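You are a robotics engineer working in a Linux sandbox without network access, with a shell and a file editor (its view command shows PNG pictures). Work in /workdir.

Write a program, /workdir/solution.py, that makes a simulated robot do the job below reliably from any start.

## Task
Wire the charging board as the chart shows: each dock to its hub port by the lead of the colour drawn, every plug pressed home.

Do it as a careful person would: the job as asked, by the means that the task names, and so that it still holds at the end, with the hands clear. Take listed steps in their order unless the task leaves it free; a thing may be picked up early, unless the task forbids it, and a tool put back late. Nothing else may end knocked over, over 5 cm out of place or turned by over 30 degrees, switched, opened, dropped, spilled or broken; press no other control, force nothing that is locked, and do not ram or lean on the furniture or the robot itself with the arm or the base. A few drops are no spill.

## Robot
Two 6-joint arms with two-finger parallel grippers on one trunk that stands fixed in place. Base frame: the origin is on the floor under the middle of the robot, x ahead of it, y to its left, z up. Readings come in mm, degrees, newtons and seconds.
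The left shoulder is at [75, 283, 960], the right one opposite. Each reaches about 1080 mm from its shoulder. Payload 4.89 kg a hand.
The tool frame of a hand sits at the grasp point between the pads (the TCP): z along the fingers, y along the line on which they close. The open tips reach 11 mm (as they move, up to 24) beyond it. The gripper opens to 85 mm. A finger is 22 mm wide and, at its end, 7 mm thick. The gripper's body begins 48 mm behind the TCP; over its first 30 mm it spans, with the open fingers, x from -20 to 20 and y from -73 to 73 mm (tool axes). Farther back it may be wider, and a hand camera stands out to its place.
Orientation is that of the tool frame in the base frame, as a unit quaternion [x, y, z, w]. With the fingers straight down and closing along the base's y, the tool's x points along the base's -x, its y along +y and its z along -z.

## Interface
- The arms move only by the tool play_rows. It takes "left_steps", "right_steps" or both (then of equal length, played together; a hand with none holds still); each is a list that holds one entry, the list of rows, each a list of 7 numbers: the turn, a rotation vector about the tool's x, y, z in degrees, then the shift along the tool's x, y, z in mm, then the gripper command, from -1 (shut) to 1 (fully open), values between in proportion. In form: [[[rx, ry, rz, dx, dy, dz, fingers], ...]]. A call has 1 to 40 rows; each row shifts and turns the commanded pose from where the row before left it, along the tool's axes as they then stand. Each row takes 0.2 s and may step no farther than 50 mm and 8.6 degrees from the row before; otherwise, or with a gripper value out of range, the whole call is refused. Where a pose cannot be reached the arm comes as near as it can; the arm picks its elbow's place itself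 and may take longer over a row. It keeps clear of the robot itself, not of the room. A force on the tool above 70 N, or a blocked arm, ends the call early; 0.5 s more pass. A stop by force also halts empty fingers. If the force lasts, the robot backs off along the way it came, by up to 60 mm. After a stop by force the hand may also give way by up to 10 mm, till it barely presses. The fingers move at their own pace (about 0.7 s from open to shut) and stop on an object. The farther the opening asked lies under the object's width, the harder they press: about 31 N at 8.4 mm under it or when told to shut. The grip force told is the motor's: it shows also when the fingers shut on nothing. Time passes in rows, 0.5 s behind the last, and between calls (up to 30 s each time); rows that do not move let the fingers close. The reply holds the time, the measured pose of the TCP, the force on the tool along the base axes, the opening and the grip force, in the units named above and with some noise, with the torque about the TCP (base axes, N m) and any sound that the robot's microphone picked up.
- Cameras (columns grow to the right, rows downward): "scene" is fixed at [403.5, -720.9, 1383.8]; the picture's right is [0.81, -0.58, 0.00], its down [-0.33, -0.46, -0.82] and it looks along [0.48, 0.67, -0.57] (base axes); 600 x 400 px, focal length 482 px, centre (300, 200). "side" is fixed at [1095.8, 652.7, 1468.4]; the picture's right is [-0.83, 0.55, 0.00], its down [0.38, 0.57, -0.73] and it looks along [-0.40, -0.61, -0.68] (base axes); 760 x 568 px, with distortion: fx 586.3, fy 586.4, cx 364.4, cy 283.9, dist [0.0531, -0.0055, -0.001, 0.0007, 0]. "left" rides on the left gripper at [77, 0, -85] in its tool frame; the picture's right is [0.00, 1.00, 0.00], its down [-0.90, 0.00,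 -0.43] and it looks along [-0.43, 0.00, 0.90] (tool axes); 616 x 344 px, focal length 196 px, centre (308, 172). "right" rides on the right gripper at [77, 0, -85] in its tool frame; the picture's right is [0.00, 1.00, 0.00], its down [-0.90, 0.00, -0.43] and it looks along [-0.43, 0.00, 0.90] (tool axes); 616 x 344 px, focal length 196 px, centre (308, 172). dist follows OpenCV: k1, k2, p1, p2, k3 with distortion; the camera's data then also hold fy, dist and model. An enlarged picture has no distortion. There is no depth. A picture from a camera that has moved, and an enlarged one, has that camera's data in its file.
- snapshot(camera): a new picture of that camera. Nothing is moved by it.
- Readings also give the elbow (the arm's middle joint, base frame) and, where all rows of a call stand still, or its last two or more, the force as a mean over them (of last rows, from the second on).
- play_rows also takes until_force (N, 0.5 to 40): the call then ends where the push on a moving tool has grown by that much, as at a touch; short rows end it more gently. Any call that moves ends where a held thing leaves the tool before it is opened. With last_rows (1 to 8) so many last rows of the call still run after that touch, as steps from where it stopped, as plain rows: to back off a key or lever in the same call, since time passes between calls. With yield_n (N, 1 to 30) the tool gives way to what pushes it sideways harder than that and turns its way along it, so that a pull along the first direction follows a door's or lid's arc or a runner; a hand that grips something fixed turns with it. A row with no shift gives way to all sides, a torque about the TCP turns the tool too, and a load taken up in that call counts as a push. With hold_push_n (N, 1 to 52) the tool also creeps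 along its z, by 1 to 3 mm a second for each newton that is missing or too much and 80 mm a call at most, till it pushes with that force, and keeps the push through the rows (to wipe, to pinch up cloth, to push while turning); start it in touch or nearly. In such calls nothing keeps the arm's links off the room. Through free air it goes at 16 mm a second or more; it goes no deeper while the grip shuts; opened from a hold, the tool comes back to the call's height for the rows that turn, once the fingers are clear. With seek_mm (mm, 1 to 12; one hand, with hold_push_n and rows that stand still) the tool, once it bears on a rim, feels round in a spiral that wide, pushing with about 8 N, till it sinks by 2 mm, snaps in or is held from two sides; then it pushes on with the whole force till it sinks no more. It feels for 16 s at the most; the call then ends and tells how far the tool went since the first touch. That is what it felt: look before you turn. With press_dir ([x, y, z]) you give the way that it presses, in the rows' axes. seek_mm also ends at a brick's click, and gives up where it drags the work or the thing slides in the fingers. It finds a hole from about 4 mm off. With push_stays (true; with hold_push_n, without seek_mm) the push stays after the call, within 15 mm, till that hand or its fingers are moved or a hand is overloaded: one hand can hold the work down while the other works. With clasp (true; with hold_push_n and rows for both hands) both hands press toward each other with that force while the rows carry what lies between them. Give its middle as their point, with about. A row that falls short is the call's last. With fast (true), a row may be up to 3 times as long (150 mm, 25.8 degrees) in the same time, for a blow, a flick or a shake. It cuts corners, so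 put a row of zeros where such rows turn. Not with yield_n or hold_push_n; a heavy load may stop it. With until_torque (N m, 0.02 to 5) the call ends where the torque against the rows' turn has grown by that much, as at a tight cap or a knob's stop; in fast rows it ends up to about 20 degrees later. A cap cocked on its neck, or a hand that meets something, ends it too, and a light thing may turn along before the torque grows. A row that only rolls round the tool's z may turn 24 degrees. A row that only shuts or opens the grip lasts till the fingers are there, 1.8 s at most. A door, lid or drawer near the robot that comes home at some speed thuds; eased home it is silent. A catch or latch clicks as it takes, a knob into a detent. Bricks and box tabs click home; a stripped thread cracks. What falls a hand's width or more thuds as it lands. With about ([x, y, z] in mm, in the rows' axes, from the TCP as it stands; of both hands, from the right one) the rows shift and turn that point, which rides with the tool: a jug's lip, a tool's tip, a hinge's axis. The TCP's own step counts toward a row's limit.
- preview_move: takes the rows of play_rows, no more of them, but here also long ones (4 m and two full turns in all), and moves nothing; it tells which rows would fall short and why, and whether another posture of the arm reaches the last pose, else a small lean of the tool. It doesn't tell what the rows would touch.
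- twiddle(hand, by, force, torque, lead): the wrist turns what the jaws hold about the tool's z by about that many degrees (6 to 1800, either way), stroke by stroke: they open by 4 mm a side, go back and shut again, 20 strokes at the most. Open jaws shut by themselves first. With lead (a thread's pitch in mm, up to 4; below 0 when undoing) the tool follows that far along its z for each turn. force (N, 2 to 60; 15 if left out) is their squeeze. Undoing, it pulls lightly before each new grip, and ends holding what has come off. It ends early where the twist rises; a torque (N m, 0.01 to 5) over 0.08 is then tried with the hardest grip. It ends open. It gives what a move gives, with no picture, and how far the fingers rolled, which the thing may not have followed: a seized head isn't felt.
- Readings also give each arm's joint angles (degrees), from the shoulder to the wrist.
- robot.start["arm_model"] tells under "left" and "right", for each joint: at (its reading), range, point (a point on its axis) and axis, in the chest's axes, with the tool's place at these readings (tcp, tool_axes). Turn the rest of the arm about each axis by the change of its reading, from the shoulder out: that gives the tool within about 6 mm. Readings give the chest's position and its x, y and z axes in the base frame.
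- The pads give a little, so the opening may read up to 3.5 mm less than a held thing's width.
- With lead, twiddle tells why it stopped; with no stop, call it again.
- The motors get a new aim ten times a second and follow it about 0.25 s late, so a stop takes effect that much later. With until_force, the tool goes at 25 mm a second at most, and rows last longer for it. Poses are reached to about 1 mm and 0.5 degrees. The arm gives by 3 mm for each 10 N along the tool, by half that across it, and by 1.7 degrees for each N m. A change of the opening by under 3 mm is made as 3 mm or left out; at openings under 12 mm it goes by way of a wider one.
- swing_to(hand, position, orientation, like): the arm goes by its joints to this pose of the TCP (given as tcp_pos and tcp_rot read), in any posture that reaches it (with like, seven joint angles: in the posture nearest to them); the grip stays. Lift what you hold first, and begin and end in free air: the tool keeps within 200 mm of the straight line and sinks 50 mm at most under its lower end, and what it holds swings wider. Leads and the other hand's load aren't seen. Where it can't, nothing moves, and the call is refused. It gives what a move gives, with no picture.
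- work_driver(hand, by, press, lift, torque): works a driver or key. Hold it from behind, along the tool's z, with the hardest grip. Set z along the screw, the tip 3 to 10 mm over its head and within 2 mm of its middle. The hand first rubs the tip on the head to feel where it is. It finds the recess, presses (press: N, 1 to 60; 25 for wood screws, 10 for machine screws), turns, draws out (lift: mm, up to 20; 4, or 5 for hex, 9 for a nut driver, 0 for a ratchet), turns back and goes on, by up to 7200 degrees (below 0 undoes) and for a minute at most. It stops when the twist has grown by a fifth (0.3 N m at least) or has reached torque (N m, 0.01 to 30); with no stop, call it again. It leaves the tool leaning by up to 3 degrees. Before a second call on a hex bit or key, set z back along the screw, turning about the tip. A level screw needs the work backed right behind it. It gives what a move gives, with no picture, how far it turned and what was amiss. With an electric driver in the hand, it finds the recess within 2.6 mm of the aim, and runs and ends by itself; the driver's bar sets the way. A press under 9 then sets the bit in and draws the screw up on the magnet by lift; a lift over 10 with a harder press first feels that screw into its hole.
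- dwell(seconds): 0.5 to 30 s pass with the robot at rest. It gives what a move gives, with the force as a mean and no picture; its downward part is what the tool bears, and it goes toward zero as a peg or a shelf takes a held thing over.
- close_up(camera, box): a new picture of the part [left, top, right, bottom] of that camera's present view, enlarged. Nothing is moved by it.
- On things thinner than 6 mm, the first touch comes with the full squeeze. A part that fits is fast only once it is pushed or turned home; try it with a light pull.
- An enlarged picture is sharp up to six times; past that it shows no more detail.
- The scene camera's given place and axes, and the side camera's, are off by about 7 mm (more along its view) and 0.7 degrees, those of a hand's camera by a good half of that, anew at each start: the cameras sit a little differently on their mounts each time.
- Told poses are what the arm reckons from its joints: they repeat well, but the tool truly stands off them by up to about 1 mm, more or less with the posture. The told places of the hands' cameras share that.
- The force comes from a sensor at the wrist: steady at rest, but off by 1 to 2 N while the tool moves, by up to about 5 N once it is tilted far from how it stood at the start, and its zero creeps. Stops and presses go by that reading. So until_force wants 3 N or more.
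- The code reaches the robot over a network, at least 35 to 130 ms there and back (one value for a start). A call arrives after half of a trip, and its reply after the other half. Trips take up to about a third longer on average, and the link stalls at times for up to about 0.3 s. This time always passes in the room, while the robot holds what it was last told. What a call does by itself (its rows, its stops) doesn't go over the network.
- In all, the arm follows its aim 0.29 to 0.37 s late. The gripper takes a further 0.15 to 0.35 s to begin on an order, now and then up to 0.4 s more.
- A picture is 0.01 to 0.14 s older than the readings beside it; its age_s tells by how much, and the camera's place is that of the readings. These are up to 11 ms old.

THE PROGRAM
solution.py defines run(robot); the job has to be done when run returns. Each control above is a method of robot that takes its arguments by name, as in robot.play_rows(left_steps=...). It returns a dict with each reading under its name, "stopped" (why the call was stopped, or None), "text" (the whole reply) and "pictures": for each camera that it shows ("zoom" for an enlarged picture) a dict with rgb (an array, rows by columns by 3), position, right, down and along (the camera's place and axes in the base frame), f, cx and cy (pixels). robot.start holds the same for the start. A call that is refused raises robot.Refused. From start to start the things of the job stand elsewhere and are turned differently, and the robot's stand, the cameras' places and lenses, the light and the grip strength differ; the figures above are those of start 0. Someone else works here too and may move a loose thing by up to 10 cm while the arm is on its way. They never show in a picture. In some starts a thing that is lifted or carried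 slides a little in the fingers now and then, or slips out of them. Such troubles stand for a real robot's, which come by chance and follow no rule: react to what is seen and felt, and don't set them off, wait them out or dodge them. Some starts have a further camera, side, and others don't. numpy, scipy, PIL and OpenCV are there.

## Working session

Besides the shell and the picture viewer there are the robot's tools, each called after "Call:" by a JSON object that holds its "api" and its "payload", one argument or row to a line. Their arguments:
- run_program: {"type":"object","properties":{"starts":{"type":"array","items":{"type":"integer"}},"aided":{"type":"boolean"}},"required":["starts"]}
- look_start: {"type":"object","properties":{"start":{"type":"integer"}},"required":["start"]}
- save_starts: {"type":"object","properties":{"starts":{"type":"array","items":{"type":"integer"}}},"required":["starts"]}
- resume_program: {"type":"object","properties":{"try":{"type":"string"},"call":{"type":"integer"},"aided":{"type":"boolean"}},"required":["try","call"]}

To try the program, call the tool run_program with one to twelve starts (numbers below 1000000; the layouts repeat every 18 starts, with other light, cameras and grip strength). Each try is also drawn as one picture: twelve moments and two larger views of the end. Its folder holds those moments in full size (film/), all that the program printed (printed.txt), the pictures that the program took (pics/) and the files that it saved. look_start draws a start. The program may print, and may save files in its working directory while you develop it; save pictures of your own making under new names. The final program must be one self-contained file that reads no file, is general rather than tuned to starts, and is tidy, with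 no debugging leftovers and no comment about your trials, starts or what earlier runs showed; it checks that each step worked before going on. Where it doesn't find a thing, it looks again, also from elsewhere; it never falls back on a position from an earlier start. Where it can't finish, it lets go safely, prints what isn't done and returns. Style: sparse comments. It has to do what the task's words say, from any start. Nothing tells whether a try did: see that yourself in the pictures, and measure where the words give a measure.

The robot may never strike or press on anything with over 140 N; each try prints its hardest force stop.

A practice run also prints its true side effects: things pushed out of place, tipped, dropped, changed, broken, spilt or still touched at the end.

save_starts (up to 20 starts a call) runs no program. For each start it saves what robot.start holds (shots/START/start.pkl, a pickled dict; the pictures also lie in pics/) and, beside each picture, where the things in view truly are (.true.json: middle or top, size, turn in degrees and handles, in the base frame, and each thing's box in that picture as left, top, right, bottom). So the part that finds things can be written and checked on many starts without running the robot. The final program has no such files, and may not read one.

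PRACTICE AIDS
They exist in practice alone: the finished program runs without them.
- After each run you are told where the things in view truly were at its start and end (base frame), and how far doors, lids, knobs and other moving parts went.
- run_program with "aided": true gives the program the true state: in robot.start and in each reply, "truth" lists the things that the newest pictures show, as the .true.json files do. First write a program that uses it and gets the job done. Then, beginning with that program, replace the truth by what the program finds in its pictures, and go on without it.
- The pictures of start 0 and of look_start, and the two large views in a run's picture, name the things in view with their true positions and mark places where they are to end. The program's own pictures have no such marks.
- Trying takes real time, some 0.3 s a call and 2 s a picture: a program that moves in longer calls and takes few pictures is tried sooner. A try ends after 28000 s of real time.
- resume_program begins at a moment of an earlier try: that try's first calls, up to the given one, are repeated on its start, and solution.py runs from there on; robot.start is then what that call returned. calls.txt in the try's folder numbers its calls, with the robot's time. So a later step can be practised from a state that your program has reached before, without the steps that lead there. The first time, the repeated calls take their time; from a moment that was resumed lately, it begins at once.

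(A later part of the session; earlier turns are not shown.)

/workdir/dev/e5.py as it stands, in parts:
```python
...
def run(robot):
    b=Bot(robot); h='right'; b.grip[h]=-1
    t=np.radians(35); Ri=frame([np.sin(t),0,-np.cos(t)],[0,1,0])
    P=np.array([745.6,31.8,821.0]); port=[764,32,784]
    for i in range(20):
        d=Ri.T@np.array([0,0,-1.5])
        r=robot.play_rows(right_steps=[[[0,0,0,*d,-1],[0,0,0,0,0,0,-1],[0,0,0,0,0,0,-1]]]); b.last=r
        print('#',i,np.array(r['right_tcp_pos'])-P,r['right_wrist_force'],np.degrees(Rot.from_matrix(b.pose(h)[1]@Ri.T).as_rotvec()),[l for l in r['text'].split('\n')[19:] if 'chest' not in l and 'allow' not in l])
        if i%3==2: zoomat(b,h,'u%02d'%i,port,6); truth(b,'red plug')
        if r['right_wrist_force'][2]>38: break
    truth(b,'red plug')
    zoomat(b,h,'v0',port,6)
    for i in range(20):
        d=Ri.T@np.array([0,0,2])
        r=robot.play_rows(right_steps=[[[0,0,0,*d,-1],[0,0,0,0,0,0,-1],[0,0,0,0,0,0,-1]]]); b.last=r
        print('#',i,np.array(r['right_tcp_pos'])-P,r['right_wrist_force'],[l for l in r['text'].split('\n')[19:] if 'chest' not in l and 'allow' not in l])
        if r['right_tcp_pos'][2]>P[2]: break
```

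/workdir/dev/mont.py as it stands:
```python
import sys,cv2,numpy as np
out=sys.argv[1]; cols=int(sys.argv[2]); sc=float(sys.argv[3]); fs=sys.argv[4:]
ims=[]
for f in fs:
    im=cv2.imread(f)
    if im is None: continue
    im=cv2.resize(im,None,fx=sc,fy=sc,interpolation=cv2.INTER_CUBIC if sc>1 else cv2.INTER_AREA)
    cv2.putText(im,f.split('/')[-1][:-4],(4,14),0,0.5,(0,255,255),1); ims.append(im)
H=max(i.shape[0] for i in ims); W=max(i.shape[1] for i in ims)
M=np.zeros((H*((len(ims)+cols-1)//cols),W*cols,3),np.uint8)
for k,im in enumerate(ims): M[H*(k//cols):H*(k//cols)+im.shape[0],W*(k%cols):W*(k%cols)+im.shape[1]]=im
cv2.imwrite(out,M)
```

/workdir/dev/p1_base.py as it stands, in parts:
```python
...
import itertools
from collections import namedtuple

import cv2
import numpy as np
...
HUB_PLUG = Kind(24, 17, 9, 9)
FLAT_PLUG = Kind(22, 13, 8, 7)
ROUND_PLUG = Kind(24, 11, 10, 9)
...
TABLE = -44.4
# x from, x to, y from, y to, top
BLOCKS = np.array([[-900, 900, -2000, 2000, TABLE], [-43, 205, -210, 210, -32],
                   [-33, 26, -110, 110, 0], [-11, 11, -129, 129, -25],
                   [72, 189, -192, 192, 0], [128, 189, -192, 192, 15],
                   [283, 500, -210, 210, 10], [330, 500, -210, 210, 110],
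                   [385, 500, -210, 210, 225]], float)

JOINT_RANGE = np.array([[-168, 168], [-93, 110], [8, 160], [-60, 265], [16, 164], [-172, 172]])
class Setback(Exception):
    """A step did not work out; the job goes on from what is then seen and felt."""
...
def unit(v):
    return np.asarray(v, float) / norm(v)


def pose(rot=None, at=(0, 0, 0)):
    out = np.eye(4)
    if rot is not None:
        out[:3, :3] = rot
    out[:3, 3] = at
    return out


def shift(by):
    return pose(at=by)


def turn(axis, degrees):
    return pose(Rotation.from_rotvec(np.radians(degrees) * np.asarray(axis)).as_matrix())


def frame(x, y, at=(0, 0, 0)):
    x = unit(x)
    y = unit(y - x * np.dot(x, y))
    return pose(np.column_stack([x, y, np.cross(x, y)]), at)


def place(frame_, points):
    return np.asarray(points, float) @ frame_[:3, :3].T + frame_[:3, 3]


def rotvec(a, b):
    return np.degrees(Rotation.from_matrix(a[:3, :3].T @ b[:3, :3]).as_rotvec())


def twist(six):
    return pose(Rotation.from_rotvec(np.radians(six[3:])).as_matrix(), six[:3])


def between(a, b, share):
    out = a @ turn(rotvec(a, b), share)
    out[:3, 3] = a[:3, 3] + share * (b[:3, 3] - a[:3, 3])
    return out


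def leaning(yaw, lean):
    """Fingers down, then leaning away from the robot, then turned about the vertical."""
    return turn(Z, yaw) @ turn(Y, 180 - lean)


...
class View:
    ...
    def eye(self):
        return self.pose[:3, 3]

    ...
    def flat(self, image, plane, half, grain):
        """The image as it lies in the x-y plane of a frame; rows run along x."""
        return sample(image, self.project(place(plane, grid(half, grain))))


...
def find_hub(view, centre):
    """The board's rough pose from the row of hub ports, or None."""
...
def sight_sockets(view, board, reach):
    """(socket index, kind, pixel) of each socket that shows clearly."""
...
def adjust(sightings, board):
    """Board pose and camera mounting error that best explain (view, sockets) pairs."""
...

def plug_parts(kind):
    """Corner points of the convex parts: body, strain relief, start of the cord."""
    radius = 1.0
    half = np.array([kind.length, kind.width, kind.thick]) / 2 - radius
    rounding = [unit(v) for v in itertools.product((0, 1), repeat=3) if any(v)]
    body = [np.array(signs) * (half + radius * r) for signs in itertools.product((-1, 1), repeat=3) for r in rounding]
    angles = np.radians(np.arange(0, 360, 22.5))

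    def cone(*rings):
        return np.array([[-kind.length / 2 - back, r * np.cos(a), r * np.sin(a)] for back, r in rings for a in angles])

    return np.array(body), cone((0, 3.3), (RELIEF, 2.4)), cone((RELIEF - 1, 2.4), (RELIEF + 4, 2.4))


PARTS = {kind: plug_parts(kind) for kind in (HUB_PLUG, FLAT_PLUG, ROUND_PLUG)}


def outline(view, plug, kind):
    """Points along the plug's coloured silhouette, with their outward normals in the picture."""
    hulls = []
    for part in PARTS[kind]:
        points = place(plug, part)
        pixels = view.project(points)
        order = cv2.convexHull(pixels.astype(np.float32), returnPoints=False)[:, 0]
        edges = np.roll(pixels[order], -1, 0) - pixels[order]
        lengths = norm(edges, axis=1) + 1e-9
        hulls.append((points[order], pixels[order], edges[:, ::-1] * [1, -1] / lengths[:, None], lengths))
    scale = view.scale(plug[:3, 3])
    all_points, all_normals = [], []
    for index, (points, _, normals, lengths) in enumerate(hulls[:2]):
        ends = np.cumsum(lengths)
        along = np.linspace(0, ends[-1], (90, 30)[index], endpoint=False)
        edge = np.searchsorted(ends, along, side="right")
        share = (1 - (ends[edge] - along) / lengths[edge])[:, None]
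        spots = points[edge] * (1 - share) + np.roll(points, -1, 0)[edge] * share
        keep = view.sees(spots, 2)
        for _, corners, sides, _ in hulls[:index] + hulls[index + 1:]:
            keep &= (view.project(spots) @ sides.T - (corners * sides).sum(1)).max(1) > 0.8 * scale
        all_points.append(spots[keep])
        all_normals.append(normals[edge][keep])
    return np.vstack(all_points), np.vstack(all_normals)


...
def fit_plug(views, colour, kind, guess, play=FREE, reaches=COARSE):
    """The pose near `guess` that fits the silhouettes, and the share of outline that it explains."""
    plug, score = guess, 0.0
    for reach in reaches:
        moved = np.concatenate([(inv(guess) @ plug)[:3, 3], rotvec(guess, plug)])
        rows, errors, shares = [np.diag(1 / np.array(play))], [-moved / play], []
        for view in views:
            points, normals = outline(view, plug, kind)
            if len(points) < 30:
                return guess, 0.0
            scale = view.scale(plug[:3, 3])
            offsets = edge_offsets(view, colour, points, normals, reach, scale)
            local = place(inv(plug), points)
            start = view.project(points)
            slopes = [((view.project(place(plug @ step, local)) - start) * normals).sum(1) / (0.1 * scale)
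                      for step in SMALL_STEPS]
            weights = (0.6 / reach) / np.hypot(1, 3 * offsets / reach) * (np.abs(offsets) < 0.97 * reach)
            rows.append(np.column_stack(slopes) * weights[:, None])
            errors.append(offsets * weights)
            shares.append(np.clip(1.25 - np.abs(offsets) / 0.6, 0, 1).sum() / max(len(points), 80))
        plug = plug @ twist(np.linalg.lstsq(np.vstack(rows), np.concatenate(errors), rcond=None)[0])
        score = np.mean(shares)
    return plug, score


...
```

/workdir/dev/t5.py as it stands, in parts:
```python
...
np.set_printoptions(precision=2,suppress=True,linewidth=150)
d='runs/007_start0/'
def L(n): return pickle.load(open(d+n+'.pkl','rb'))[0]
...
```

View /workdir/v/m.png

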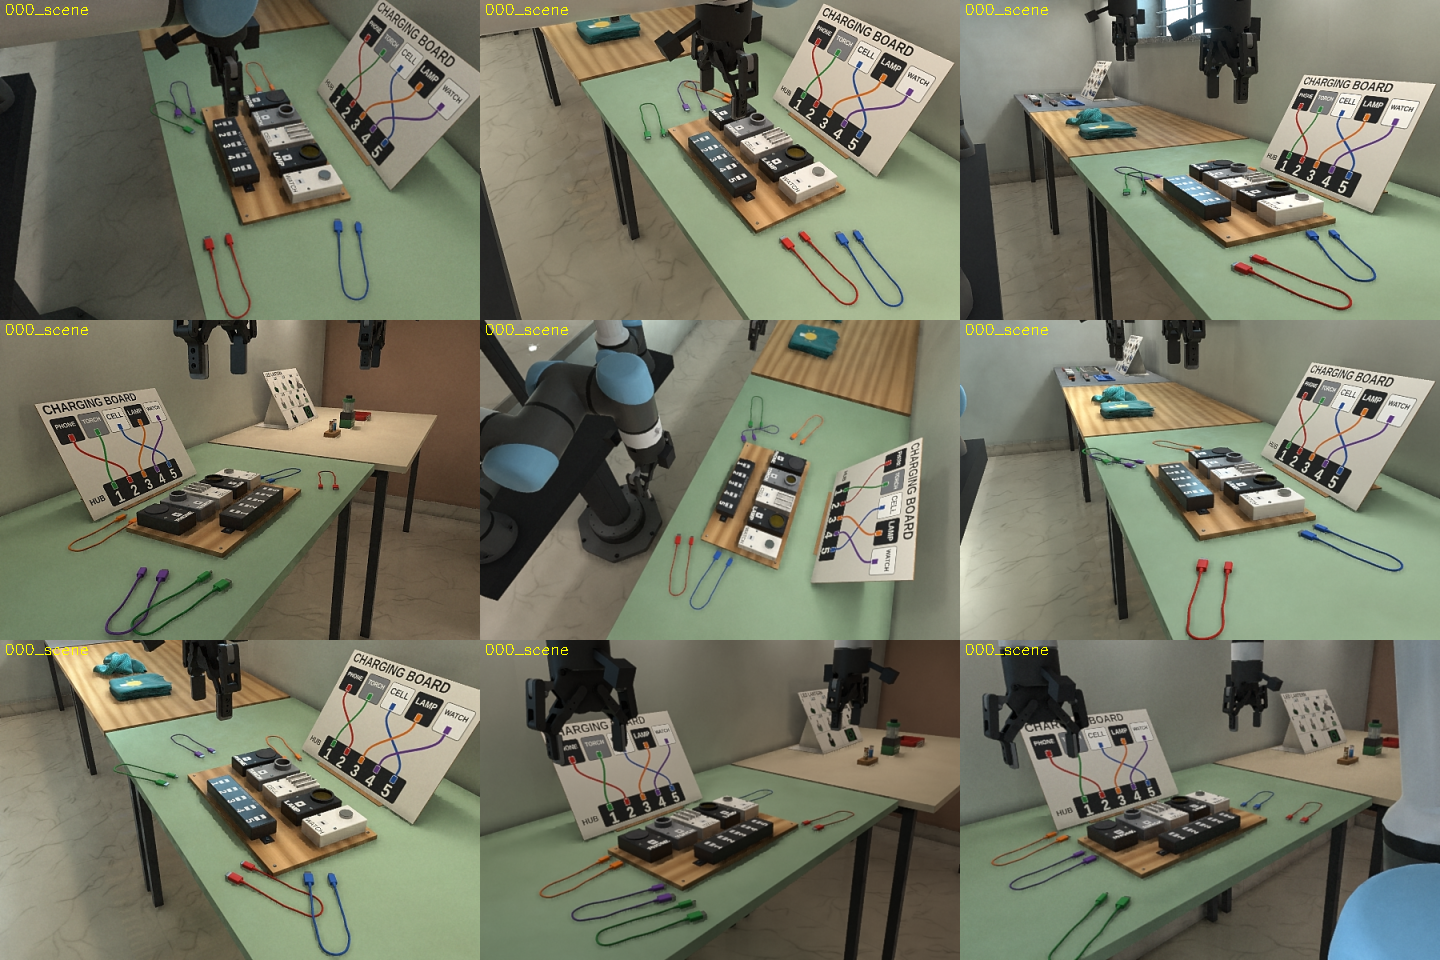

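```bash
cd /workdir; python - <<'E'
s=open('dev/p1_base.py').read()
s=s.replace('''def between(a, b, share):
    out = a @ turn(rotvec(a, b), share)
    out[:3, 3] = a[:3, 3] + share * (b[:3, 3] - a[:3, 3])
    return out


def leaning(yaw, lean):
    """Fingers down, then leaning away from the robot, then turned about the vertical."""
    return turn(Z, yaw) @ turn(Y, 180 - lean)
''','''def leaning(yaw, lean, roll=0):
    """Fingers down, then leaning away from the robot, then turned about the vertical."""
    return turn(Z, yaw) @ turn(X, roll) @ turn(Y, 180 - lean)


def angles(tool):
    yaw, roll, pitch = Rotation.from_matrix((tool @ turn(Y, -180))[:3, :3]).as_euler("ZXY", degrees=True)
    return np.array([yaw, -pitch, roll])


def line(a, b, count):
    """Poses from a to b, with yaw and lean changing evenly so that the wrist never winds up."""
    ends = np.array([[*end[:3, 3], *angles(end)] for end in (a, b)])
    return [shift(v[:3]) @ leaning(*v[3:]) for v in np.linspace(*ends, count + 1)[1:]]


def rows_needed(a, b, step):
    yaw, lean, roll = np.abs(angles(a) - angles(b))
    return int(max(norm(a[:3, 3] - b[:3, 3]) / step, (np.hypot(yaw, lean) + roll) / 8)) + 1
''')
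s=s.replace('''def plug_parts(kind):''','''@lru_cache(None)
def plug_parts(kind):''')
s=s.replace('''PARTS = {kind: plug_parts(kind) for kind in (HUB_PLUG, FLAT_PLUG, ROUND_PLUG)}


''','')
s=s.replace("for part in PARTS[kind]:","for part in plug_parts(kind):")
s=s.replace("from collections import namedtuple\n","from collections import namedtuple\nfrom functools import lru_cache\n")
s=s.replace('''        moved = np.concatenate([(inv(guess) @ plug)[:3, 3], rotvec(guess, plug)])
        rows, errors, shares = [np.diag(1 / np.array(play))], [-moved / play], []
''','''        moved = np.concatenate([(inv(guess) @ plug)[:3, 3], rotvec(guess, plug), [0]])
        rows, errors, shares = [np.diag(1 / play)], [-moved / play], []
''')
s=s.replace('''    plug, score = guess, 0.0
''','''    plug, score = guess, 0.0
    play = np.append(play, 0.5)  # the last unknown is how far the colour bleeds
''')
s=s.replace("rows.append(np.column_stack(slopes) * weights[:, None])","rows.append(np.column_stack([*slopes, np.ones(len(points))]) * weights[:, None])")
s=s.replace("np.concatenate(errors), rcond=None)[0])","np.concatenate(errors), rcond=None)[0][:6])")
open('dev/p1_base.py','w').write(s)
E
cat > dev/p2_cell.py <<'E'


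# ---------------------------------------------------------------- arms

# x, y, z, radius of spheres that cover the hand behind the fingers (tool frame)
HAND = np.array([[0, 46, -45, 22], [0, -46, -45, 22], [0, 46, -72, 25], [0, -46, -72, 25],
                 [0, 0, -105, 45], [0, 0, -150, 45], [0, 0, -195, 45], [0, 0, -242, 62],
                 [-40, 0, -107, 24], [83, 0, -104, 22], [55, 0, -115, 20]], float)
TIP = 24
CRUISE = 120


def finger_points(opening):
    rings = [(TIP, 7), (TIP - 7, 13), (TIP - 20, 13), (TIP - 45, 13)]
    return np.array([[x, sign * (opening / 2 + share * thick), z] for z, thick in rings
                     for x in (-11, -4, 4, 11) for share in (0, 0.5, 1) for sign in (-1, 1)])


def distance_to(blocks, points):
    x, y, z = points.T[:, :, None]
    left, right, low, high, top = blocks.T
    out = np.stack([np.maximum(left - x, x - right), np.maximum(low - y, y - high), z - top])
    return (norm(np.maximum(out, 0), axis=0) + np.minimum(out.max(0), 0)).min(1)


class Arm:
    def __init__(self, name, start):
        self.name = name
        self.side = 1 if name == "right" else -1
        self.note(start)
        self.aim = self.tool
        self.spread = 85
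        self.camera = inv(self.tool) @ View(start["pictures"][name]).told
        self.fix = np.eye(4)
        self.board = None
        self.hold = None

    def note(self, reply):
        rot = Rotation.from_quat(reply[self.name + "_tcp_rot"]).as_matrix()
        self.tool = pose(rot, reply[self.name + "_tcp_pos"])
        self.opening = reply[self.name + "_opening"]

    def spheres(self, tool):
        """Spheres that cover the arm at a tool pose, or None where it can't reach."""
        base = np.array([60, -420 * self.side, 960])
        z = tool[:3, 2]
        wrist = tool[:3, 3] - 242 * z - base
        heading = np.arctan2(wrist[1], wrist[0]) - np.arcsin(self.side * 134 / max(norm(wrist[:2]), 134))
        out, across = np.array([np.cos(heading), np.sin(heading), 0]), np.array([-np.sin(heading), np.cos(heading), 0])
        w = unit(np.cross(z, across))
        knee = wrist - 100 * w
        reach, height = knee @ out, knee[2]
        bend = np.arccos(np.clip((reach ** 2 + height ** 2 - 425 ** 2 - 392 ** 2) / (2 * 425 * 392), -1, 1))
        lift = np.arctan2(reach, height) - np.arctan2(392 * np.sin(bend), 425 + 392 * np.cos(bend))
        joints = np.degrees([heading, lift, bend, lift + bend + np.arctan2(w[2], w @ out), np.arccos(z @ across),
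                             np.arctan2(np.cross(-w, tool[:3, 0]) @ z, -w @ tool[:3, 0])])
        if (joints < JOINT_RANGE[:, 0]).any() or (joints > JOINT_RANGE[:, 1]).any():
            return None
        elbow = 425 * (np.sin(lift) * out + np.cos(lift) * Z)
        links = np.vstack([np.linspace(0 * Z, elbow, 5) + 138 * self.side * across,
                           np.linspace(elbow, reach * out + height * Z, 6), knee])
        return np.vstack([np.column_stack([place(tool, HAND[:, :3]), HAND[:, 3]]),
                          np.column_stack([links + base, np.full(len(links), 62)])])


class Cell:
    """The two arms, their cameras and what they must keep clear of."""

    def __init__(self, robot):
        self.robot = robot
        self.arms = [Arm(name, robot.start) for name in ("right", "left")]
        self.board = shift([665, 0, 785])
        self.blocks = BLOCKS[:1]
        self.heard = ""

    def other(self, arm):
        return self.arms[arm is self.arms[0]]

    def gap(self, tools):
        """The least room that arms at these poses have to the furniture and to each other."""
        bodies, gaps = [], []
        for arm, tool in tools.items():
            spheres = arm.spheres(tool)
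            if spheres is None:
                return -np.inf
            fingers = place(tool, finger_points(arm.spread))
            spheres = np.vstack([spheres, np.column_stack([fingers, np.zeros(len(fingers))])])
            gaps.append((distance_to(self.blocks, place(inv(self.board), spheres[:, :3])) - spheres[:, 3]).min())
            bodies.append(spheres)
        for a, b in itertools.combinations(bodies, 2):
            gaps.append((norm(a[:, None, :3] - b[:, :3], axis=2) - a[:, 3:] - b[:, 3]).min() - 15)
        return min(gaps)

    def play(self, paths, **options):
        """Lead arms through equally long lists of poses; True if the call was stopped."""
        for first in range(0, min(map(len, paths.values())), 40):
            steps = {}
            for arm, path in paths.items():
                rows = []
                for goal in path[first:first + 40]:
                    step = [*rotvec(arm.aim, goal), *(inv(arm.aim) @ goal)[:3, 3], arm.spread / 42.5 - 1]
                    rows.append([float(value) for value in step])
                    arm.aim = goal
                steps[arm.name + "_steps"] = [rows]
            reply = self.robot.play_rows(**steps, **options)
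            self.heard = reply["text"]
            for arm in self.arms:
                arm.note(reply)
                if norm((arm.aim - arm.tool)[:3, 3]) > 5 or (reply["stopped"] and arm in paths):
                    arm.aim = arm.tool
            for arm in self.arms:
                if arm.hold and arm.opening < arm.hold.kind.width - 3.8:
                    arm.hold = None
                    raise Setback("a plug has left the fingers")
            if reply["stopped"]:
                return True
        return False

    def paths(self, stations, step=45):
        """Rows through a list of {arm: pose}; the arms set out and arrive together."""
        paths = {arm: [arm.aim] for arm in stations[0]}
        for station in stations:
            count = max(rows_needed(paths[arm][-1], goal, step) for arm, goal in station.items())
            for arm, goal in station.items():
                paths[arm] += line(paths[arm][-1], goal, count)
        return {arm: path[1:] for arm, path in paths.items()}

    def glide(self, arm, *goals, step=45):
        if self.play(self.paths([{arm: goal} for goal in goals], step)):
            raise Setback("the arm was stopped")

    def travel(self, goals, cruise=CRUISE):
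        """Move to {arm: pose}, by way of higher and wider poses where the straight way isn't free."""
        now = {arm: arm.aim for arm in self.arms}
        needed = min(self.gap(now), self.gap({**now, **goals}), 12) - 1

        def raised(tool, lift):
            return shift(max(self.board[2, 3] + cruise - tool[2, 3], 0) * Z + lift * Z) @ tool

        for lift, inward, apart in DETOURS:
            stations = [{arm: raised(arm.aim, lift) for arm in goals},
                        {arm: raised(goal, lift) for arm, goal in goals.items()}, goals]
            if inward or apart:
                middle = {arm: shift([-inward, -arm.side * apart, 0]) @ line(stations[0][arm], stations[1][arm], 2)[0]
                          for arm in goals}
                stations.insert(1, middle)
            paths = self.paths(distinct(stations, now))
            if all(self.gap({**now, **dict(zip(paths, tools))}) > max(needed, -8) for tools in zip(*paths.values())):
                if self.play(paths):
                    raise Setback("the arm was stopped")
                return
        raise Setback("no free way for the arms")

    def settle(self, arm, goal, point):
        """Work off the error that a point riding with the tool has against the goal pose."""
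        for _ in range(3):
            error = place(goal, point) - place(arm.tool, point)
            if norm(error) < 0.4:
                break
            self.play({arm: [shift(np.clip(0.8 * error, -3, 3)) @ arm.aim]})

    def push(self, arm, by, force):
        """Go straight till the force has grown by so much; True if it has."""
        start = arm.aim
        touched = self.play(self.paths([{arm: shift(by) @ start}], 3), until_force=force)
        along = shift(unit(by) * (unit(by) @ (arm.tool - start)[:3, 3])) @ start
        if touched and norm((along - arm.tool)[:3, 3]) < 3:
            arm.aim = along
        return touched

    def grip(self, arm, opening):
        arm.spread = opening
        self.play({arm: [arm.aim]})

    def look(self, arm, point, radius):
        """A picture of what lies within `radius` of the point."""
        local = place(inv(arm.tool @ arm.camera @ arm.fix), point)
        local[2] = max(local[2], 30)
        half = np.array([308, 172]) * np.clip(196 * radius / local[2] / 172, 1 / 6, 1)
        middle = np.clip([308, 172] + 196 * local[:2] / local[2], half, [616, 344] - half)
        box = [int(round(value)) for value in (*(middle - half), *(middle + half))]
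        if half[0] > 290:
            return View(self.robot.snapshot(camera=arm.name)["pictures"][arm.name], arm.fix)
        return View(self.robot.close_up(camera=arm.name, box=box)["pictures"]["zoom"], arm.fix)

    def resting(self, arm):
        return shift([480, -430 * arm.side, 1060]) @ leaning(0, 0)

    def bring(self, arm, goal, cruise=CRUISE):
        """Move one arm, with the other one out of its way unless that holds something."""
        other = self.other(arm)
        if other.hold or np.allclose(other.aim, self.resting(other), atol=5):
            return self.travel({arm: goal}, cruise)
        try:
            self.travel({arm: goal, other: self.resting(other)}, cruise)
        except Setback:
            self.travel({other: self.resting(other)})
            self.travel({arm: goal}, cruise)

    def viewpoints(self, arm, point, stances, distance):
        """Those poses, one for each (yaw, lean), from which the camera can be aimed at the point."""
        spot = arm.camera[:3, 3] + distance * unit([-0.33, 0, 0.94])
        tools = [shift(point) @ leaning(*stance) @ shift(-spot) for stance in stances]
        return [tool for tool in tools if self.gap({arm: tool}) > 12]


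DETOURS = sorted(itertools.product((0, 70, 150), (0, 120), (0, 130)), key=sum)


def distinct(stations, start):
    kept = [start]
    for station in stations:
        if any(not np.allclose(goal, kept[-1][arm], atol=1e-3) for arm, goal in station.items()):
            kept.append(station)
    return kept[1:] or stations[-1:]
E
cat > dev/t6.py <<'E'
import sys,pickle,time,json,glob
exec(open('dev/p1_base.py').read()+open('dev/p2_cell.py').read())
np.set_printoptions(precision=1,suppress=True,linewidth=150)
class R: pass
def grasp(kind,slant,lying=True):
    s=np.radians(slant)
    z=np.array([np.cos(s),0,-np.sin(s)]); x=np.array([np.sin(s),0,np.cos(s)])
    m=np.array([kind.length/2-2.4-11*np.sin(s),0,1-kind.thick/2+11*abs(np.cos(s))])
    return frame(x,-Y,m-TIP*z)
for i in range(18):
    r=R(); r.start=pickle.load(open(f'shots/{i}/start.pkl','rb'))
    c=Cell(r); c.blocks=BLOCKS
    T={}
    for f in glob.glob(f'shots/{i}/pics/*.true.json'):
        for t in json.load(open(f))['things']:
            if 'plug' in t['name']: T[(t['name'],t['size'][0])]=t
    b=None
    for h in('right','left'):
        v=View(r.start['pictures'][h]); b=find_hub(v,np.array([700,0,780.]))
        if b is not None: break
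    b=adjust([(v,sight_sockets(v,b,14))],b)[0]; b[2,3]=784.4; c.board=b
    print(i,b[:3,3])
    for (n,w),t in sorted(T.items()):
        kind={17:HUB_PLUG,13:FLAT_PLUG,11:ROUND_PLUG}[w]
        arm=c.arms[0 if n[0] in 'rb' else 1]; arm.spread=w+12
        ya=np.radians(t['yaw']); a=np.array([-np.sin(ya),np.cos(ya),0])
        P=frame(a,np.cross(Z,a),[*t['centre'][:2],740+kind.thick/2])
        ok=[s for s in (35,42,50,60,75,90,105,120) if c.gap({arm:P@grasp(kind,s)})>0.5]
        if 35 not in ok: print('   ',n,w,t['centre'],t['yaw'],ok)
E
python dev/t6.py
```

```text
0 [756.1 -10.1 784.4]
    blue plug 13.0 [960.0, -270.0, 744.0] 6.0 [50, 60, 75, 90, 105]
    green plug 11.0 [706.0, 165.0, 745.0] 162.0 []
1 [663.2  95.5 784.4]
2 [710.1  43.4 784.4]
3 [713.6  36.9 784.4]
    orange plug 11.0 [951.0, 302.0, 745.0] 145.0 [90, 105]
    orange plug 17.0 [917.0, 326.0, 744.0] 145.0 [75, 90, 105]
4 [666.1 -11.7 784.4]
5 [664.7 -64.7 784.4]
    orange plug 11.0 [873.0, 168.0, 745.0] 149.0 [50, 60, 75, 90, 105]
6 [723.7 -61.  784.4]
    orange plug 11.0 [935.0, 169.0, 745.0] 156.0 [75, 90, 105]
    orange plug 17.0 [897.0, 187.0, 744.0] 156.0 [50, 60, 75, 90, 105]
7 [660.4 -59.9 784.4]
    blue plug 13.0 [883.0, -299.0, 744.0] 29.0 [50, 60, 75, 90, 105]
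8 [663.6  37.7 784.4]
    green plug 11.0 [606.0, 248.0, 745.0] 164.0 []
9 [ 560.3 -107.3  784.4]
    green plug 11.0 [496.0, 36.0, 745.0] 160.0 []
    orange plug 11.0 [835.0, 80.0, 745.0] -167.0 []
    orange plug 17.0 [794.0, 72.0, 744.0] -167.0 []
10 [609.2 -10.  784.4]
11 [ 707.5 -108.   784.4]
    orange plug 11.0 [977.0, 56.0, 745.0] -178.0 []
    orange plug 17.0 [935.0, 55.0, 744.0] -178.0 []
12 [ 612.3 -108.5  784.4]
    blue plug 13.0 [837.0, -354.0, 744.0] 35.0 [42, 50, 60, 75, 90, 105]
13 [666.6  45.1 784.4]
14 [607.4  87.5 784.4]
15 [662.4  -9.3 784.4]
    orange plug 11.0 [931.0, 158.0, 745.0] 169.0 []
    orange plug 17.0 [889.0, 166.0, 744.0] 169.0 []
    red plug 13.0 [595.0, -175.0, 744.0] 26.0 [120]
16 [662.7  -6.5 784.4]
17 [567.5 -12.1 784.4]
    orange plug 11.0 [835.0, 146.0, 745.0] 156.0 []
    orange plug 17.0 [797.0, 163.0, 744.0] 156.0 []
numpy/_core/fromnumeric.py:3860: RuntimeWarning: Mean of empty slice.
  return _methods._mean(a, axis=axis, dtype=dtype,
numpy/_core/_methods.py:144: RuntimeWarning: invalid value encountered in scalar divide
  ret = ret.dtype.type(ret / rcount)
```

```bash
cd /workdir; python - <<'E'
import sys,pickle
exec(open('dev/p1_base.py').read())
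d='runs/007_start0/'
def L(n): return pickle.load(open(d+n+'.pkl','rb'))[0]
fix=twist(np.array([-1.06,-1.89,-2.99,-0.31,-0.06,0.11])); board=shift([764.35,-9.96,784.44])
outs=[]
for n,z in (('c5',-44.4),('c5',-32),('c2',-32),('c6',-44.4)):
    v=View(L(n),fix); im=(v.flat(v.rgb,board@shift([200,0,z]),(170,260),0.6)*255).astype(np.uint8).copy()
    for x in range(50,370,50):
        r=int((x-30)/0.6); cv2.line(im,(0,r),(30,r),(255,0,0),1); cv2.line(im,(420,r),(440,r),(255,0,0),1); cv2.putText(im,str(x),(32,r+4),0,0.4,(255,0,0))
    for y in range(-250,251,50):
        c=int((y+260)/0.6); cv2.line(im,(c,400),(c,415),(255,0,0),1); cv2.putText(im,str(y),(c,395),0,0.4,(255,0,0))
    outs.append(im)
cv2.imwrite('v/m.png',np.vstack([np.hstack(outs[:2]),np.hstack(outs[2:])])[:,:,::-1])
E
python dev/mont.py v/m2.png 2 1.1 $(for i in 9 11 15 17; do ls shots/$i/pics/000_side.png 2>/dev/null || echo shots/$i/pics/000_left.png; done)
```

```text
(no output)
```

View /workdir/v/m.png

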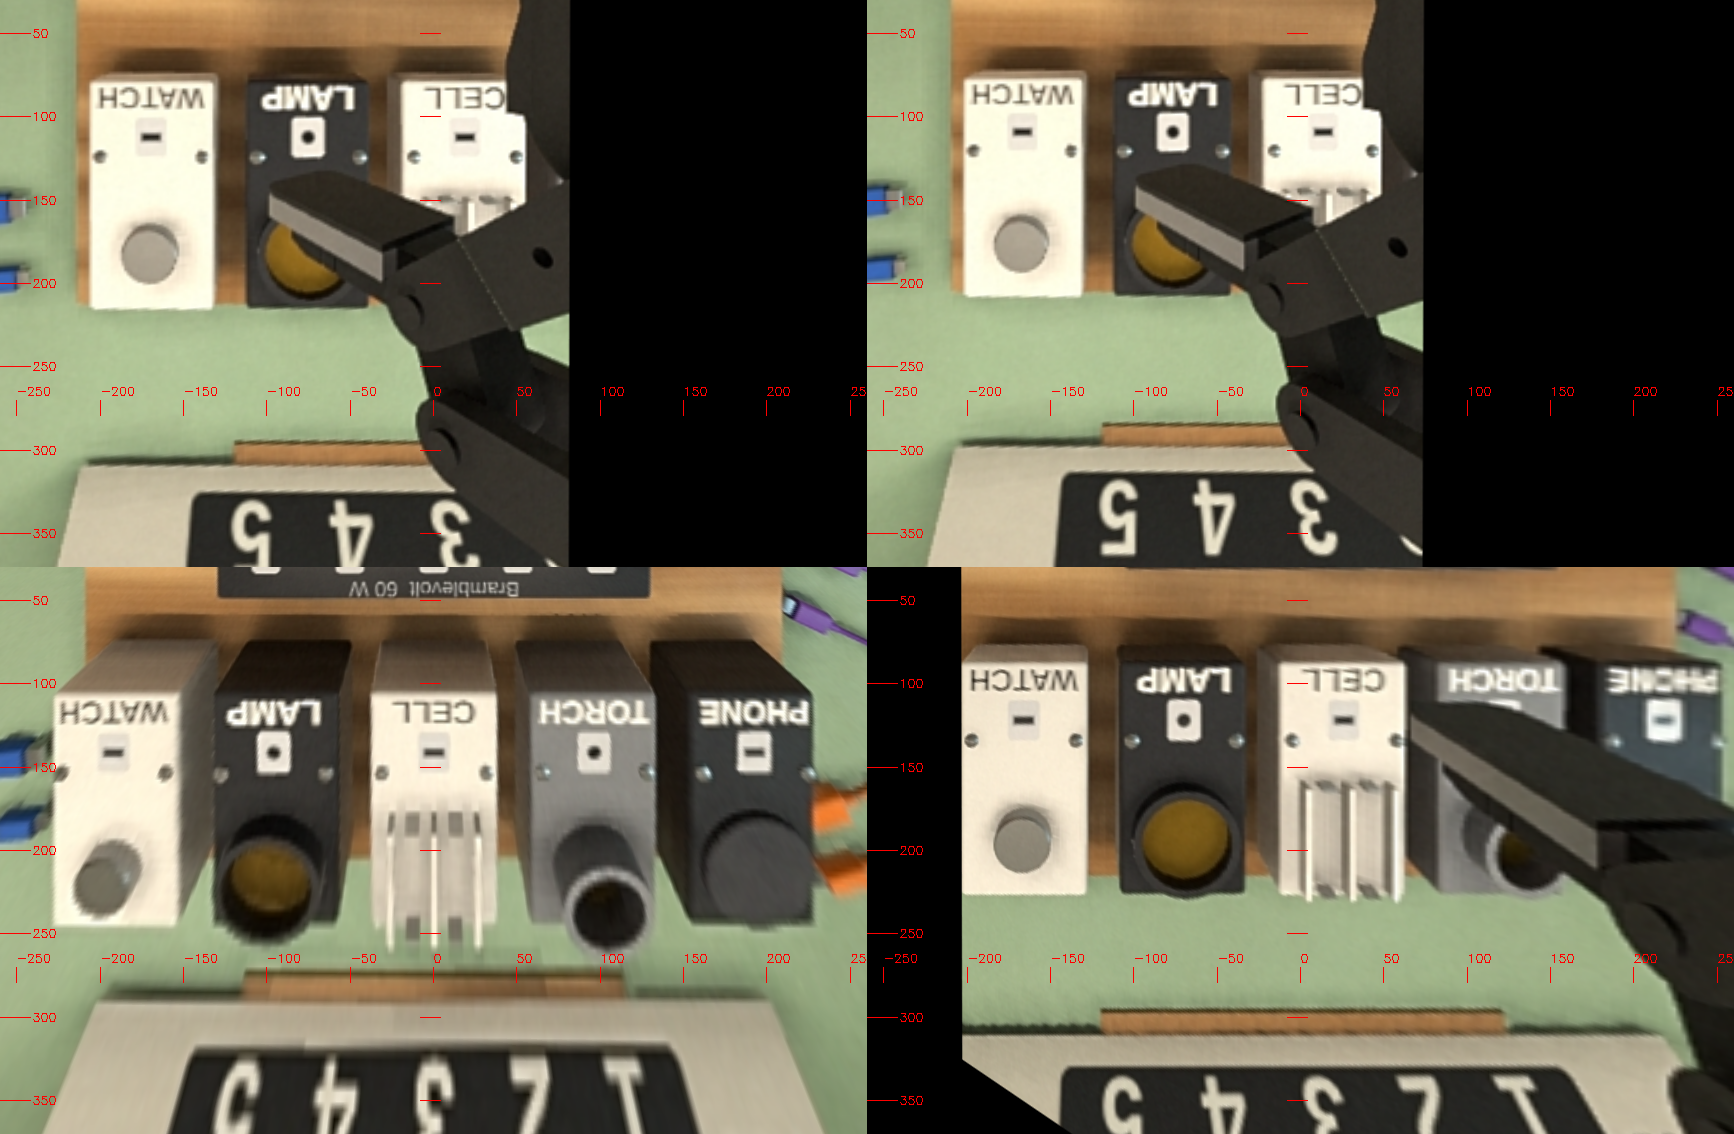

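View /workdir/v/m2.png

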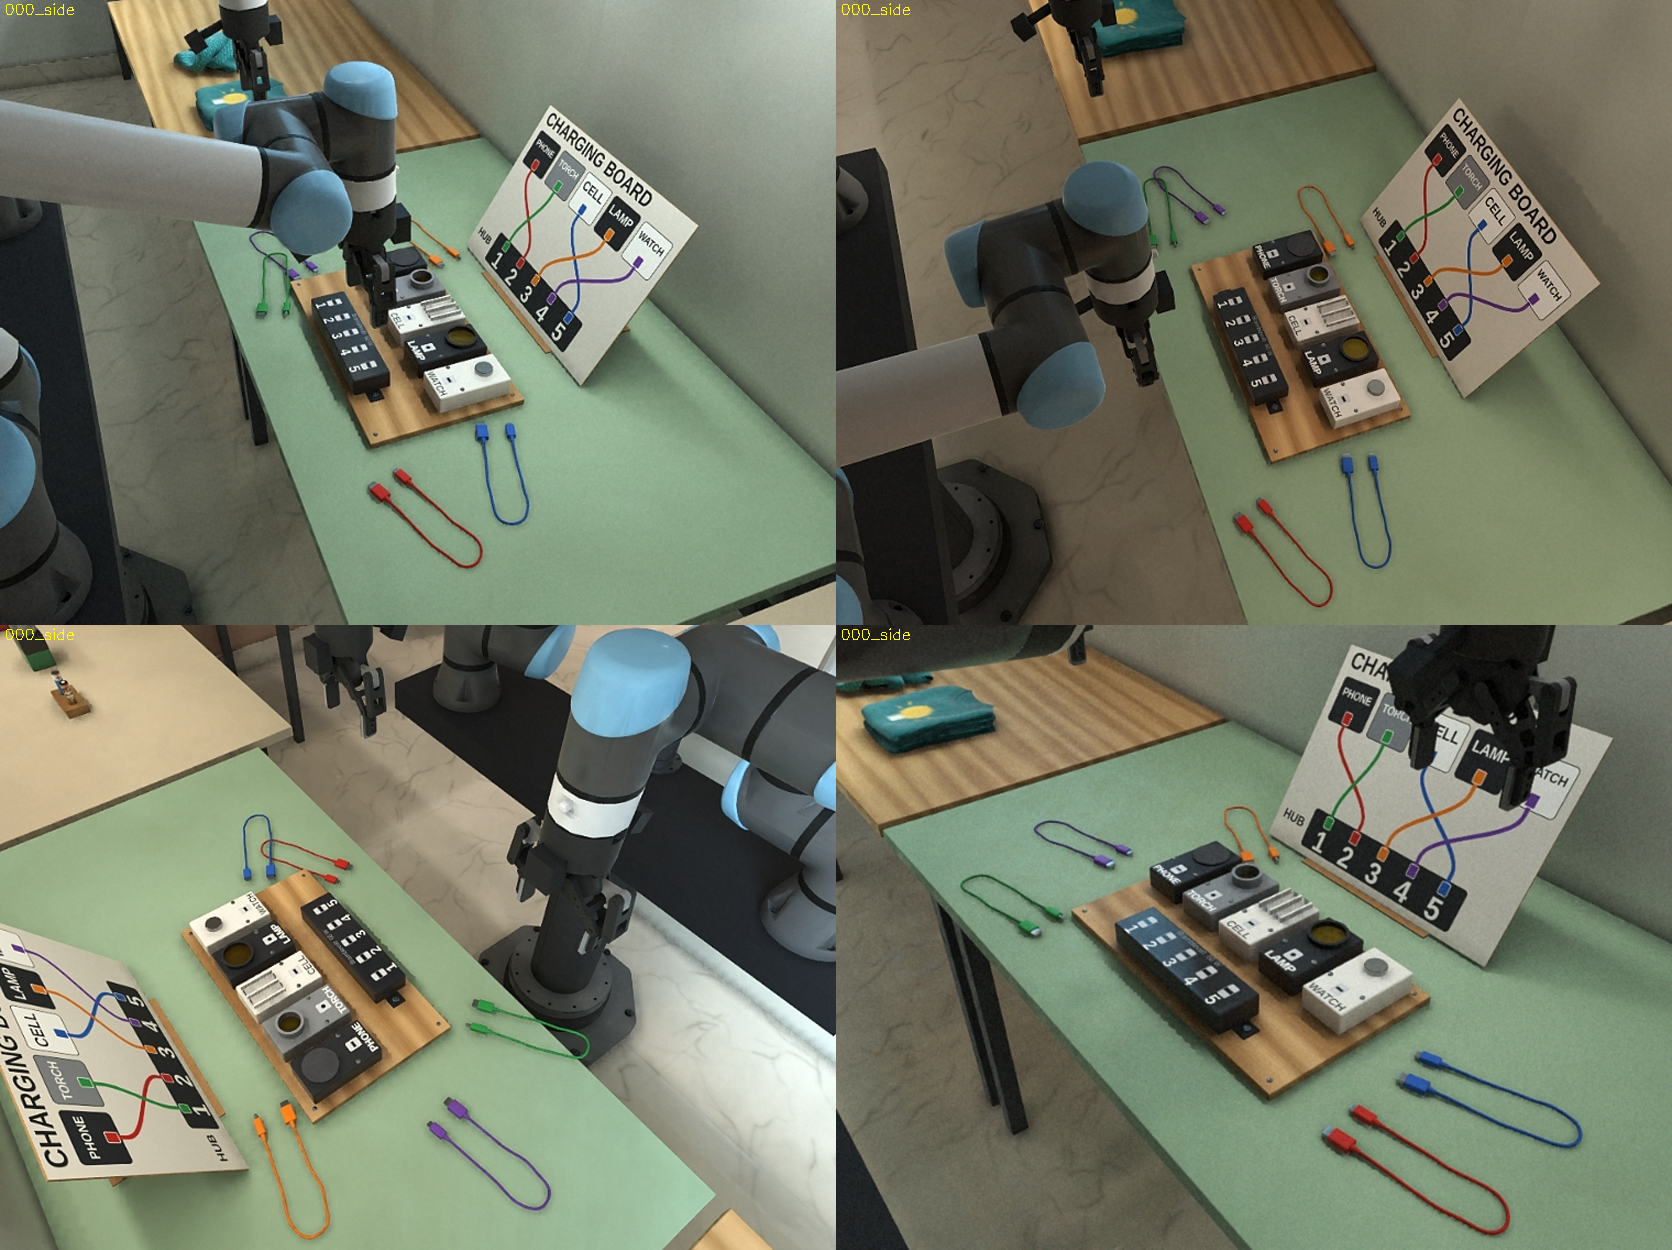

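```bash
cd /workdir; python - <<'E'
s=open('dev/p1_base.py').read()
s=s.replace('''                   [283, 500, -210, 210, 10], [330, 500, -210, 210, 110],
                   [385, 500, -210, 210, 225]], float)''','''                   [290, 500, -124, 124, -25], [301, 500, -212, 212, -5], [323, 500, -212, 212, 60],
                   [361, 500, -212, 212, 140], [407, 500, -212, 212, 225]], float)''')
open('dev/p1_base.py','w').write(s)
s=open('dev/t6.py').read()
s=s.replace("if 35 not in ok: print('   ',n,w,t['centre'],t['yaw'],ok)","""if 35 not in ok:
            arm.spread=w+6
            print('   ',n,w,place(inv(b),t['centre']),t['yaw'],ok,[s for s in (35,42,50,60,75,90,105,120) if c.gap({arm:P@grasp(kind,s)})>0.5])""")
s=s.replace("b=adjust([(v,sight_sockets(v,b,14))],b)[0]; b[2,3]=784.4; c.board=b","b=adjust([(v,sight_sockets(v,b,14))],b)[0]; b[:3,3]=v.eye+(b[:3,3]-v.eye)*(784.4-v.eye[2])/(b[2,3]-v.eye[2]); c.board=b")
open('dev/t6.py','w').write(s)
E
python dev/t6.py 2>/dev/null
```

```text
0 [755.6  -9.  784.4]
    blue plug 13.0 [ 207.7 -258.3  -40.4] 6.0 [50, 60, 75, 90, 105] [50, 60, 75, 90, 105]
    green plug 11.0 [-51.9 173.4 -39.4] 162.0 [] []
1 [660.4  91.9 784.4]
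    green plug 11.0 [-59.2 157.8 -39.4] -144.0 [] [35, 42, 50]
2 [713.7  46.  784.4]
3 [712.7  36.2 784.4]
    orange plug 11.0 [239.9 264.4 -39.4] 145.0 [90, 105] [90, 105]
    orange plug 17.0 [206.  288.6 -40.4] 145.0 [75, 90, 105] [75, 90, 105]
4 [667.4  -8.9 784.4]
5 [663.9 -67.8 784.4]
    orange plug 11.0 [207.9 236.9 -39.4] 149.0 [50, 60, 75, 90, 105] [50, 60, 75, 90, 105]
6 [721.5 -62.2 784.4]
    orange plug 11.0 [213.1 231.6 -39.4] 156.0 [75, 90, 105] [75, 90, 105]
    orange plug 17.0 [175.1 249.5 -40.4] 156.0 [50, 60, 75, 90, 105] [50, 60, 75, 90, 105]
7 [658.9 -61.3 784.4]
    blue plug 13.0 [ 222.3 -239.4  -40.4] 29.0 [50, 60, 75, 90, 105] [50, 60, 75, 90, 105]
8 [662.4  36.5 784.4]
    green plug 11.0 [-56.8 211.4 -39.4] 164.0 [] []
9 [564.4 -99.9 784.4]
    green plug 11.0 [-68.2 136.1 -39.4] 160.0 [105] [42, 50, 60, 90, 105]
    orange plug 17.0 [229.9 171.5 -40.4] -167.0 [] []
10 [611.2  -7.8 784.4]
11 [ 713.1 -105.2  784.4]
    orange plug 11.0 [263.9 161.2 -39.4] -178.0 [] []
    orange plug 17.0 [221.9 160.2 -40.4] -178.0 [] []
12 [ 613.6 -107.   784.4]
    blue plug 13.0 [ 222.5 -247.8  -40.4] 35.0 [42, 50, 60, 75, 90, 105] [42, 50, 60, 75, 90, 105]
13 [662.6  40.8 784.4]
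14 [609.6  90.3 784.4]
15 [662.   -9.6 784.4]
    orange plug 11.0 [269.5 166.8 -39.4] 169.0 [] []
    orange plug 17.0 [227.5 174.9 -40.4] 169.0 [] []
    red plug 13.0 [ -67.5 -165.3  -40.4] 26.0 [120] [105, 120]
16 [664.   -3.5 784.4]
17 [568.8 -26.9 784.4]
    orange plug 11.0 [266.5 172.5 -39.4] 156.0 [] []
    orange plug 17.0 [228.5 189.5 -40.4] 156.0 [50] [50, 60, 75]
```

```bash
cd /workdir; python - <<'E'
import sys,pickle
exec(open('dev/p1_base.py').read()+open('dev/p2_cell.py').read())
d='runs/007_start0/'
outs=[]
for n in ('g1','g2','g4'):
    pic,r=pickle.load(open(d+n+'.pkl','rb'))
    T=pose(Rotation.from_quat(r['right_tcp_rot']).as_matrix(),r['right_tcp_pos'])
    v=View(pic)
    side=abs(v.pose[:3,2]@T[:3,0])>0.7
    plane=T@shift([0,0,-70])@(frame(Z,Y) if side else frame(Z,X))
    im=(v.flat(v.rgb,plane,(110,110),0.4)*255).astype(np.uint8).copy()
    for z in range(-160,41,20):
        rr=int((z+180)/0.4); cv2.line(im,(0,rr),(550,rr),(0,255,255),1); cv2.putText(im,str(z),(2,rr-2),0,0.4,(255,0,0))
    for y in range(-100,101,20):
        c=int((y+110)/0.4); cv2.line(im,(c,0),(c,550),(0,255,255),1); cv2.putText(im,str(y),(c,12),0,0.4,(255,0,0))
    outs.append(im); print(r['right_opening'])
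cv2.imwrite('v/m.png',np.hstack(outs)[:,:,::-1])
E
```

```text
17.5
17.5
36.3
```

View /workdir/v/m.png

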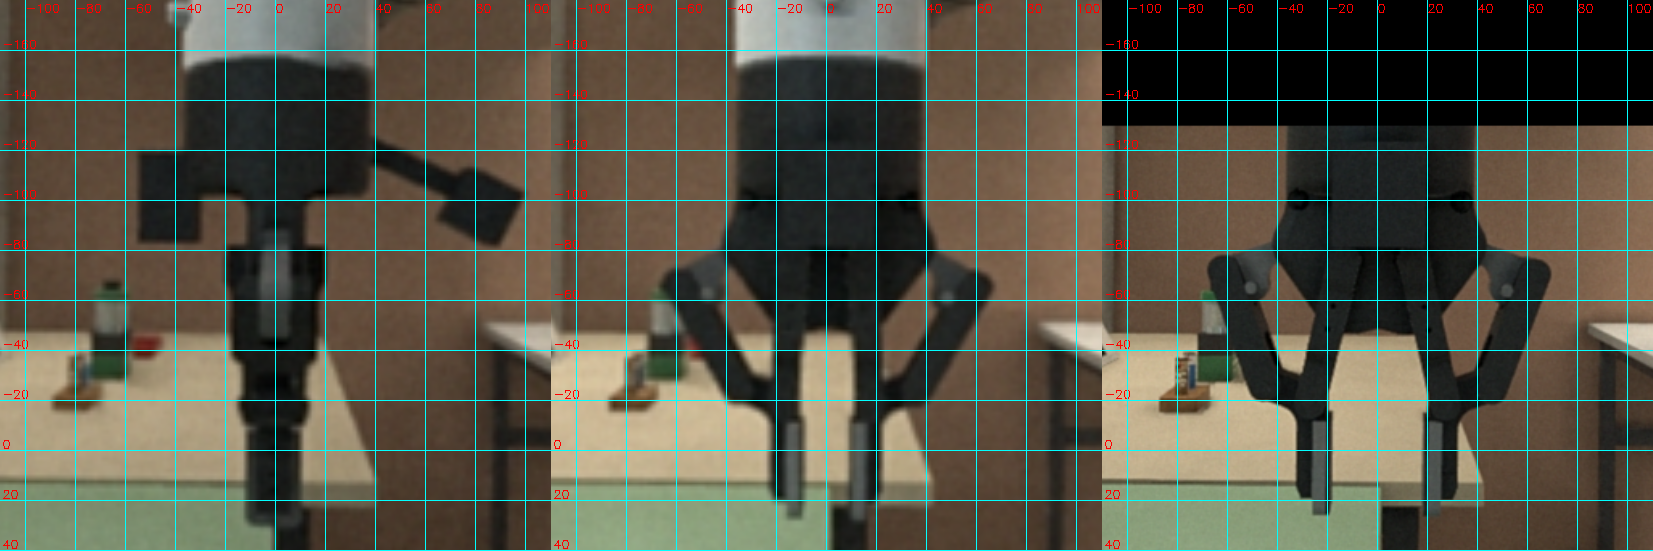

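```bash
cd /workdir; python - <<'E'
s=open('dev/p1_base.py').read()
i=s.index('# x from, x to'); j=s.index('JOINT_RANGE')
s=s[:i]+'''# table, board, hub, its lugs, docks, their fittings, chart ledge, chart:
# x from, x to, half width, top, slope of the near face
BLOCKS = np.array([[-900, 900, 2000, TABLE, 0], [-43, 205, 210, -32, 0], [-33, 26, 110, 0, 0],
                   [-11, 11, 129, -25, 0], [72, 189, 192, 0, 0], [128, 189, 192, 15, 0],
                   [290, 500, 124, -25, 0], [301, 500, 212, 225, 0.57]], float)

'''+s[j:]
open('dev/p1_base.py','w').write(s)
s=open('dev/p2_cell.py').read()
i=s.index('HAND = '); j=s.index('class Arm')
s=s[:i]+'''HAND = np.array([[0, 0, -110, 45], [0, 0, -150, 45], [0, 0, -195, 45], [0, 0, -242, 62],
                 [-41, 0, -100, 26], [83, 0, -100, 22], [55, 0, -112, 18]], float)
TIP = 24
CRUISE = 120


def finger_points(opening):
    """Points on the fingers and their linkage (tool frame)."""
    inner = opening / 2
    sections = [(TIP, 11, inner + 7), (TIP - 6, 11, inner + 13), (0, 12, inner + 13), (-14, 13, inner + 15),
                (-20, 14, inner + 32), (-43, 17, inner / 2 + 50), (-68, 19, inner / 6 + 66)]
    return np.array([[x, sign * y, z] for z, half, outer in sections for x in np.linspace(-half, half, 4)
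                     for y in np.linspace(inner, outer, 3) for sign in (-1, 1)])


def distance_to(blocks, points):
    x, y, z = points.T[:, :, None]
    near, far, half, top, slope = blocks.T
    ahead = (near + slope * (z - TABLE) - x) / np.hypot(1, slope)
    out = np.stack([np.maximum(ahead, x - far), np.abs(y) - half, z - top])
    return (norm(np.maximum(out, 0), axis=0) + np.minimum(out.max(0), 0)).min(1)


'''+s[j:]
open('dev/p2_cell.py','w').write(s)
E
python dev/t6.py 2>/dev/null
```

```text
0 [755.6  -9.  784.4]
    blue plug 13.0 [ 207.7 -258.3  -40.4] 6.0 [50, 60, 75, 90, 105] [50, 60, 75, 90, 105]
    green plug 11.0 [-51.9 173.4 -39.4] 162.0 [] []
1 [660.4  91.9 784.4]
    green plug 11.0 [-59.2 157.8 -39.4] -144.0 [] [35, 42, 50]
2 [713.7  46.  784.4]
3 [712.7  36.2 784.4]
    orange plug 11.0 [239.9 264.4 -39.4] 145.0 [90, 105] [90, 105]
    orange plug 17.0 [206.  288.6 -40.4] 145.0 [75, 90, 105] [75, 90, 105]
4 [667.4  -8.9 784.4]
5 [663.9 -67.8 784.4]
    orange plug 11.0 [207.9 236.9 -39.4] 149.0 [50, 60, 75, 90, 105] [50, 60, 75, 90, 105]
6 [721.5 -62.2 784.4]
    orange plug 11.0 [213.1 231.6 -39.4] 156.0 [75, 90, 105] [75, 90, 105]
    orange plug 17.0 [175.1 249.5 -40.4] 156.0 [50, 60, 75, 90, 105] [50, 60, 75, 90, 105]
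7 [658.9 -61.3 784.4]
    blue plug 13.0 [ 222.3 -239.4  -40.4] 29.0 [50, 60, 75, 90, 105] [50, 60, 75, 90, 105]
8 [662.4  36.5 784.4]
    green plug 11.0 [-56.8 211.4 -39.4] 164.0 [] []
9 [564.4 -99.9 784.4]
    green plug 11.0 [-68.2 136.1 -39.4] 160.0 [120] [35, 42, 50, 60, 90, 105, 120]
    orange plug 17.0 [229.9 171.5 -40.4] -167.0 [] []
10 [611.2  -7.8 784.4]
11 [ 713.1 -105.2  784.4]
    orange plug 17.0 [221.9 160.2 -40.4] -178.0 [] []
12 [ 613.6 -107.   784.4]
    blue plug 13.0 [ 222.5 -247.8  -40.4] 35.0 [42, 50, 60, 75, 90, 105] [42, 50, 60, 75, 90, 105]
13 [662.6  40.8 784.4]
14 [609.6  90.3 784.4]
15 [662.   -9.6 784.4]
    orange plug 11.0 [269.5 166.8 -39.4] 169.0 [75, 90, 105] [60, 75, 90, 105]
    orange plug 17.0 [227.5 174.9 -40.4] 169.0 [] []
    red plug 13.0 [ -67.5 -165.3  -40.4] 26.0 [120] [120]
16 [664.   -3.5 784.4]
17 [568.8 -26.9 784.4]
    orange plug 11.0 [266.5 172.5 -39.4] 156.0 [75, 90, 105, 120] [75, 90, 105, 120]
    orange plug 17.0 [228.5 189.5 -40.4] 156.0 [50] [35, 42, 50, 60]
```

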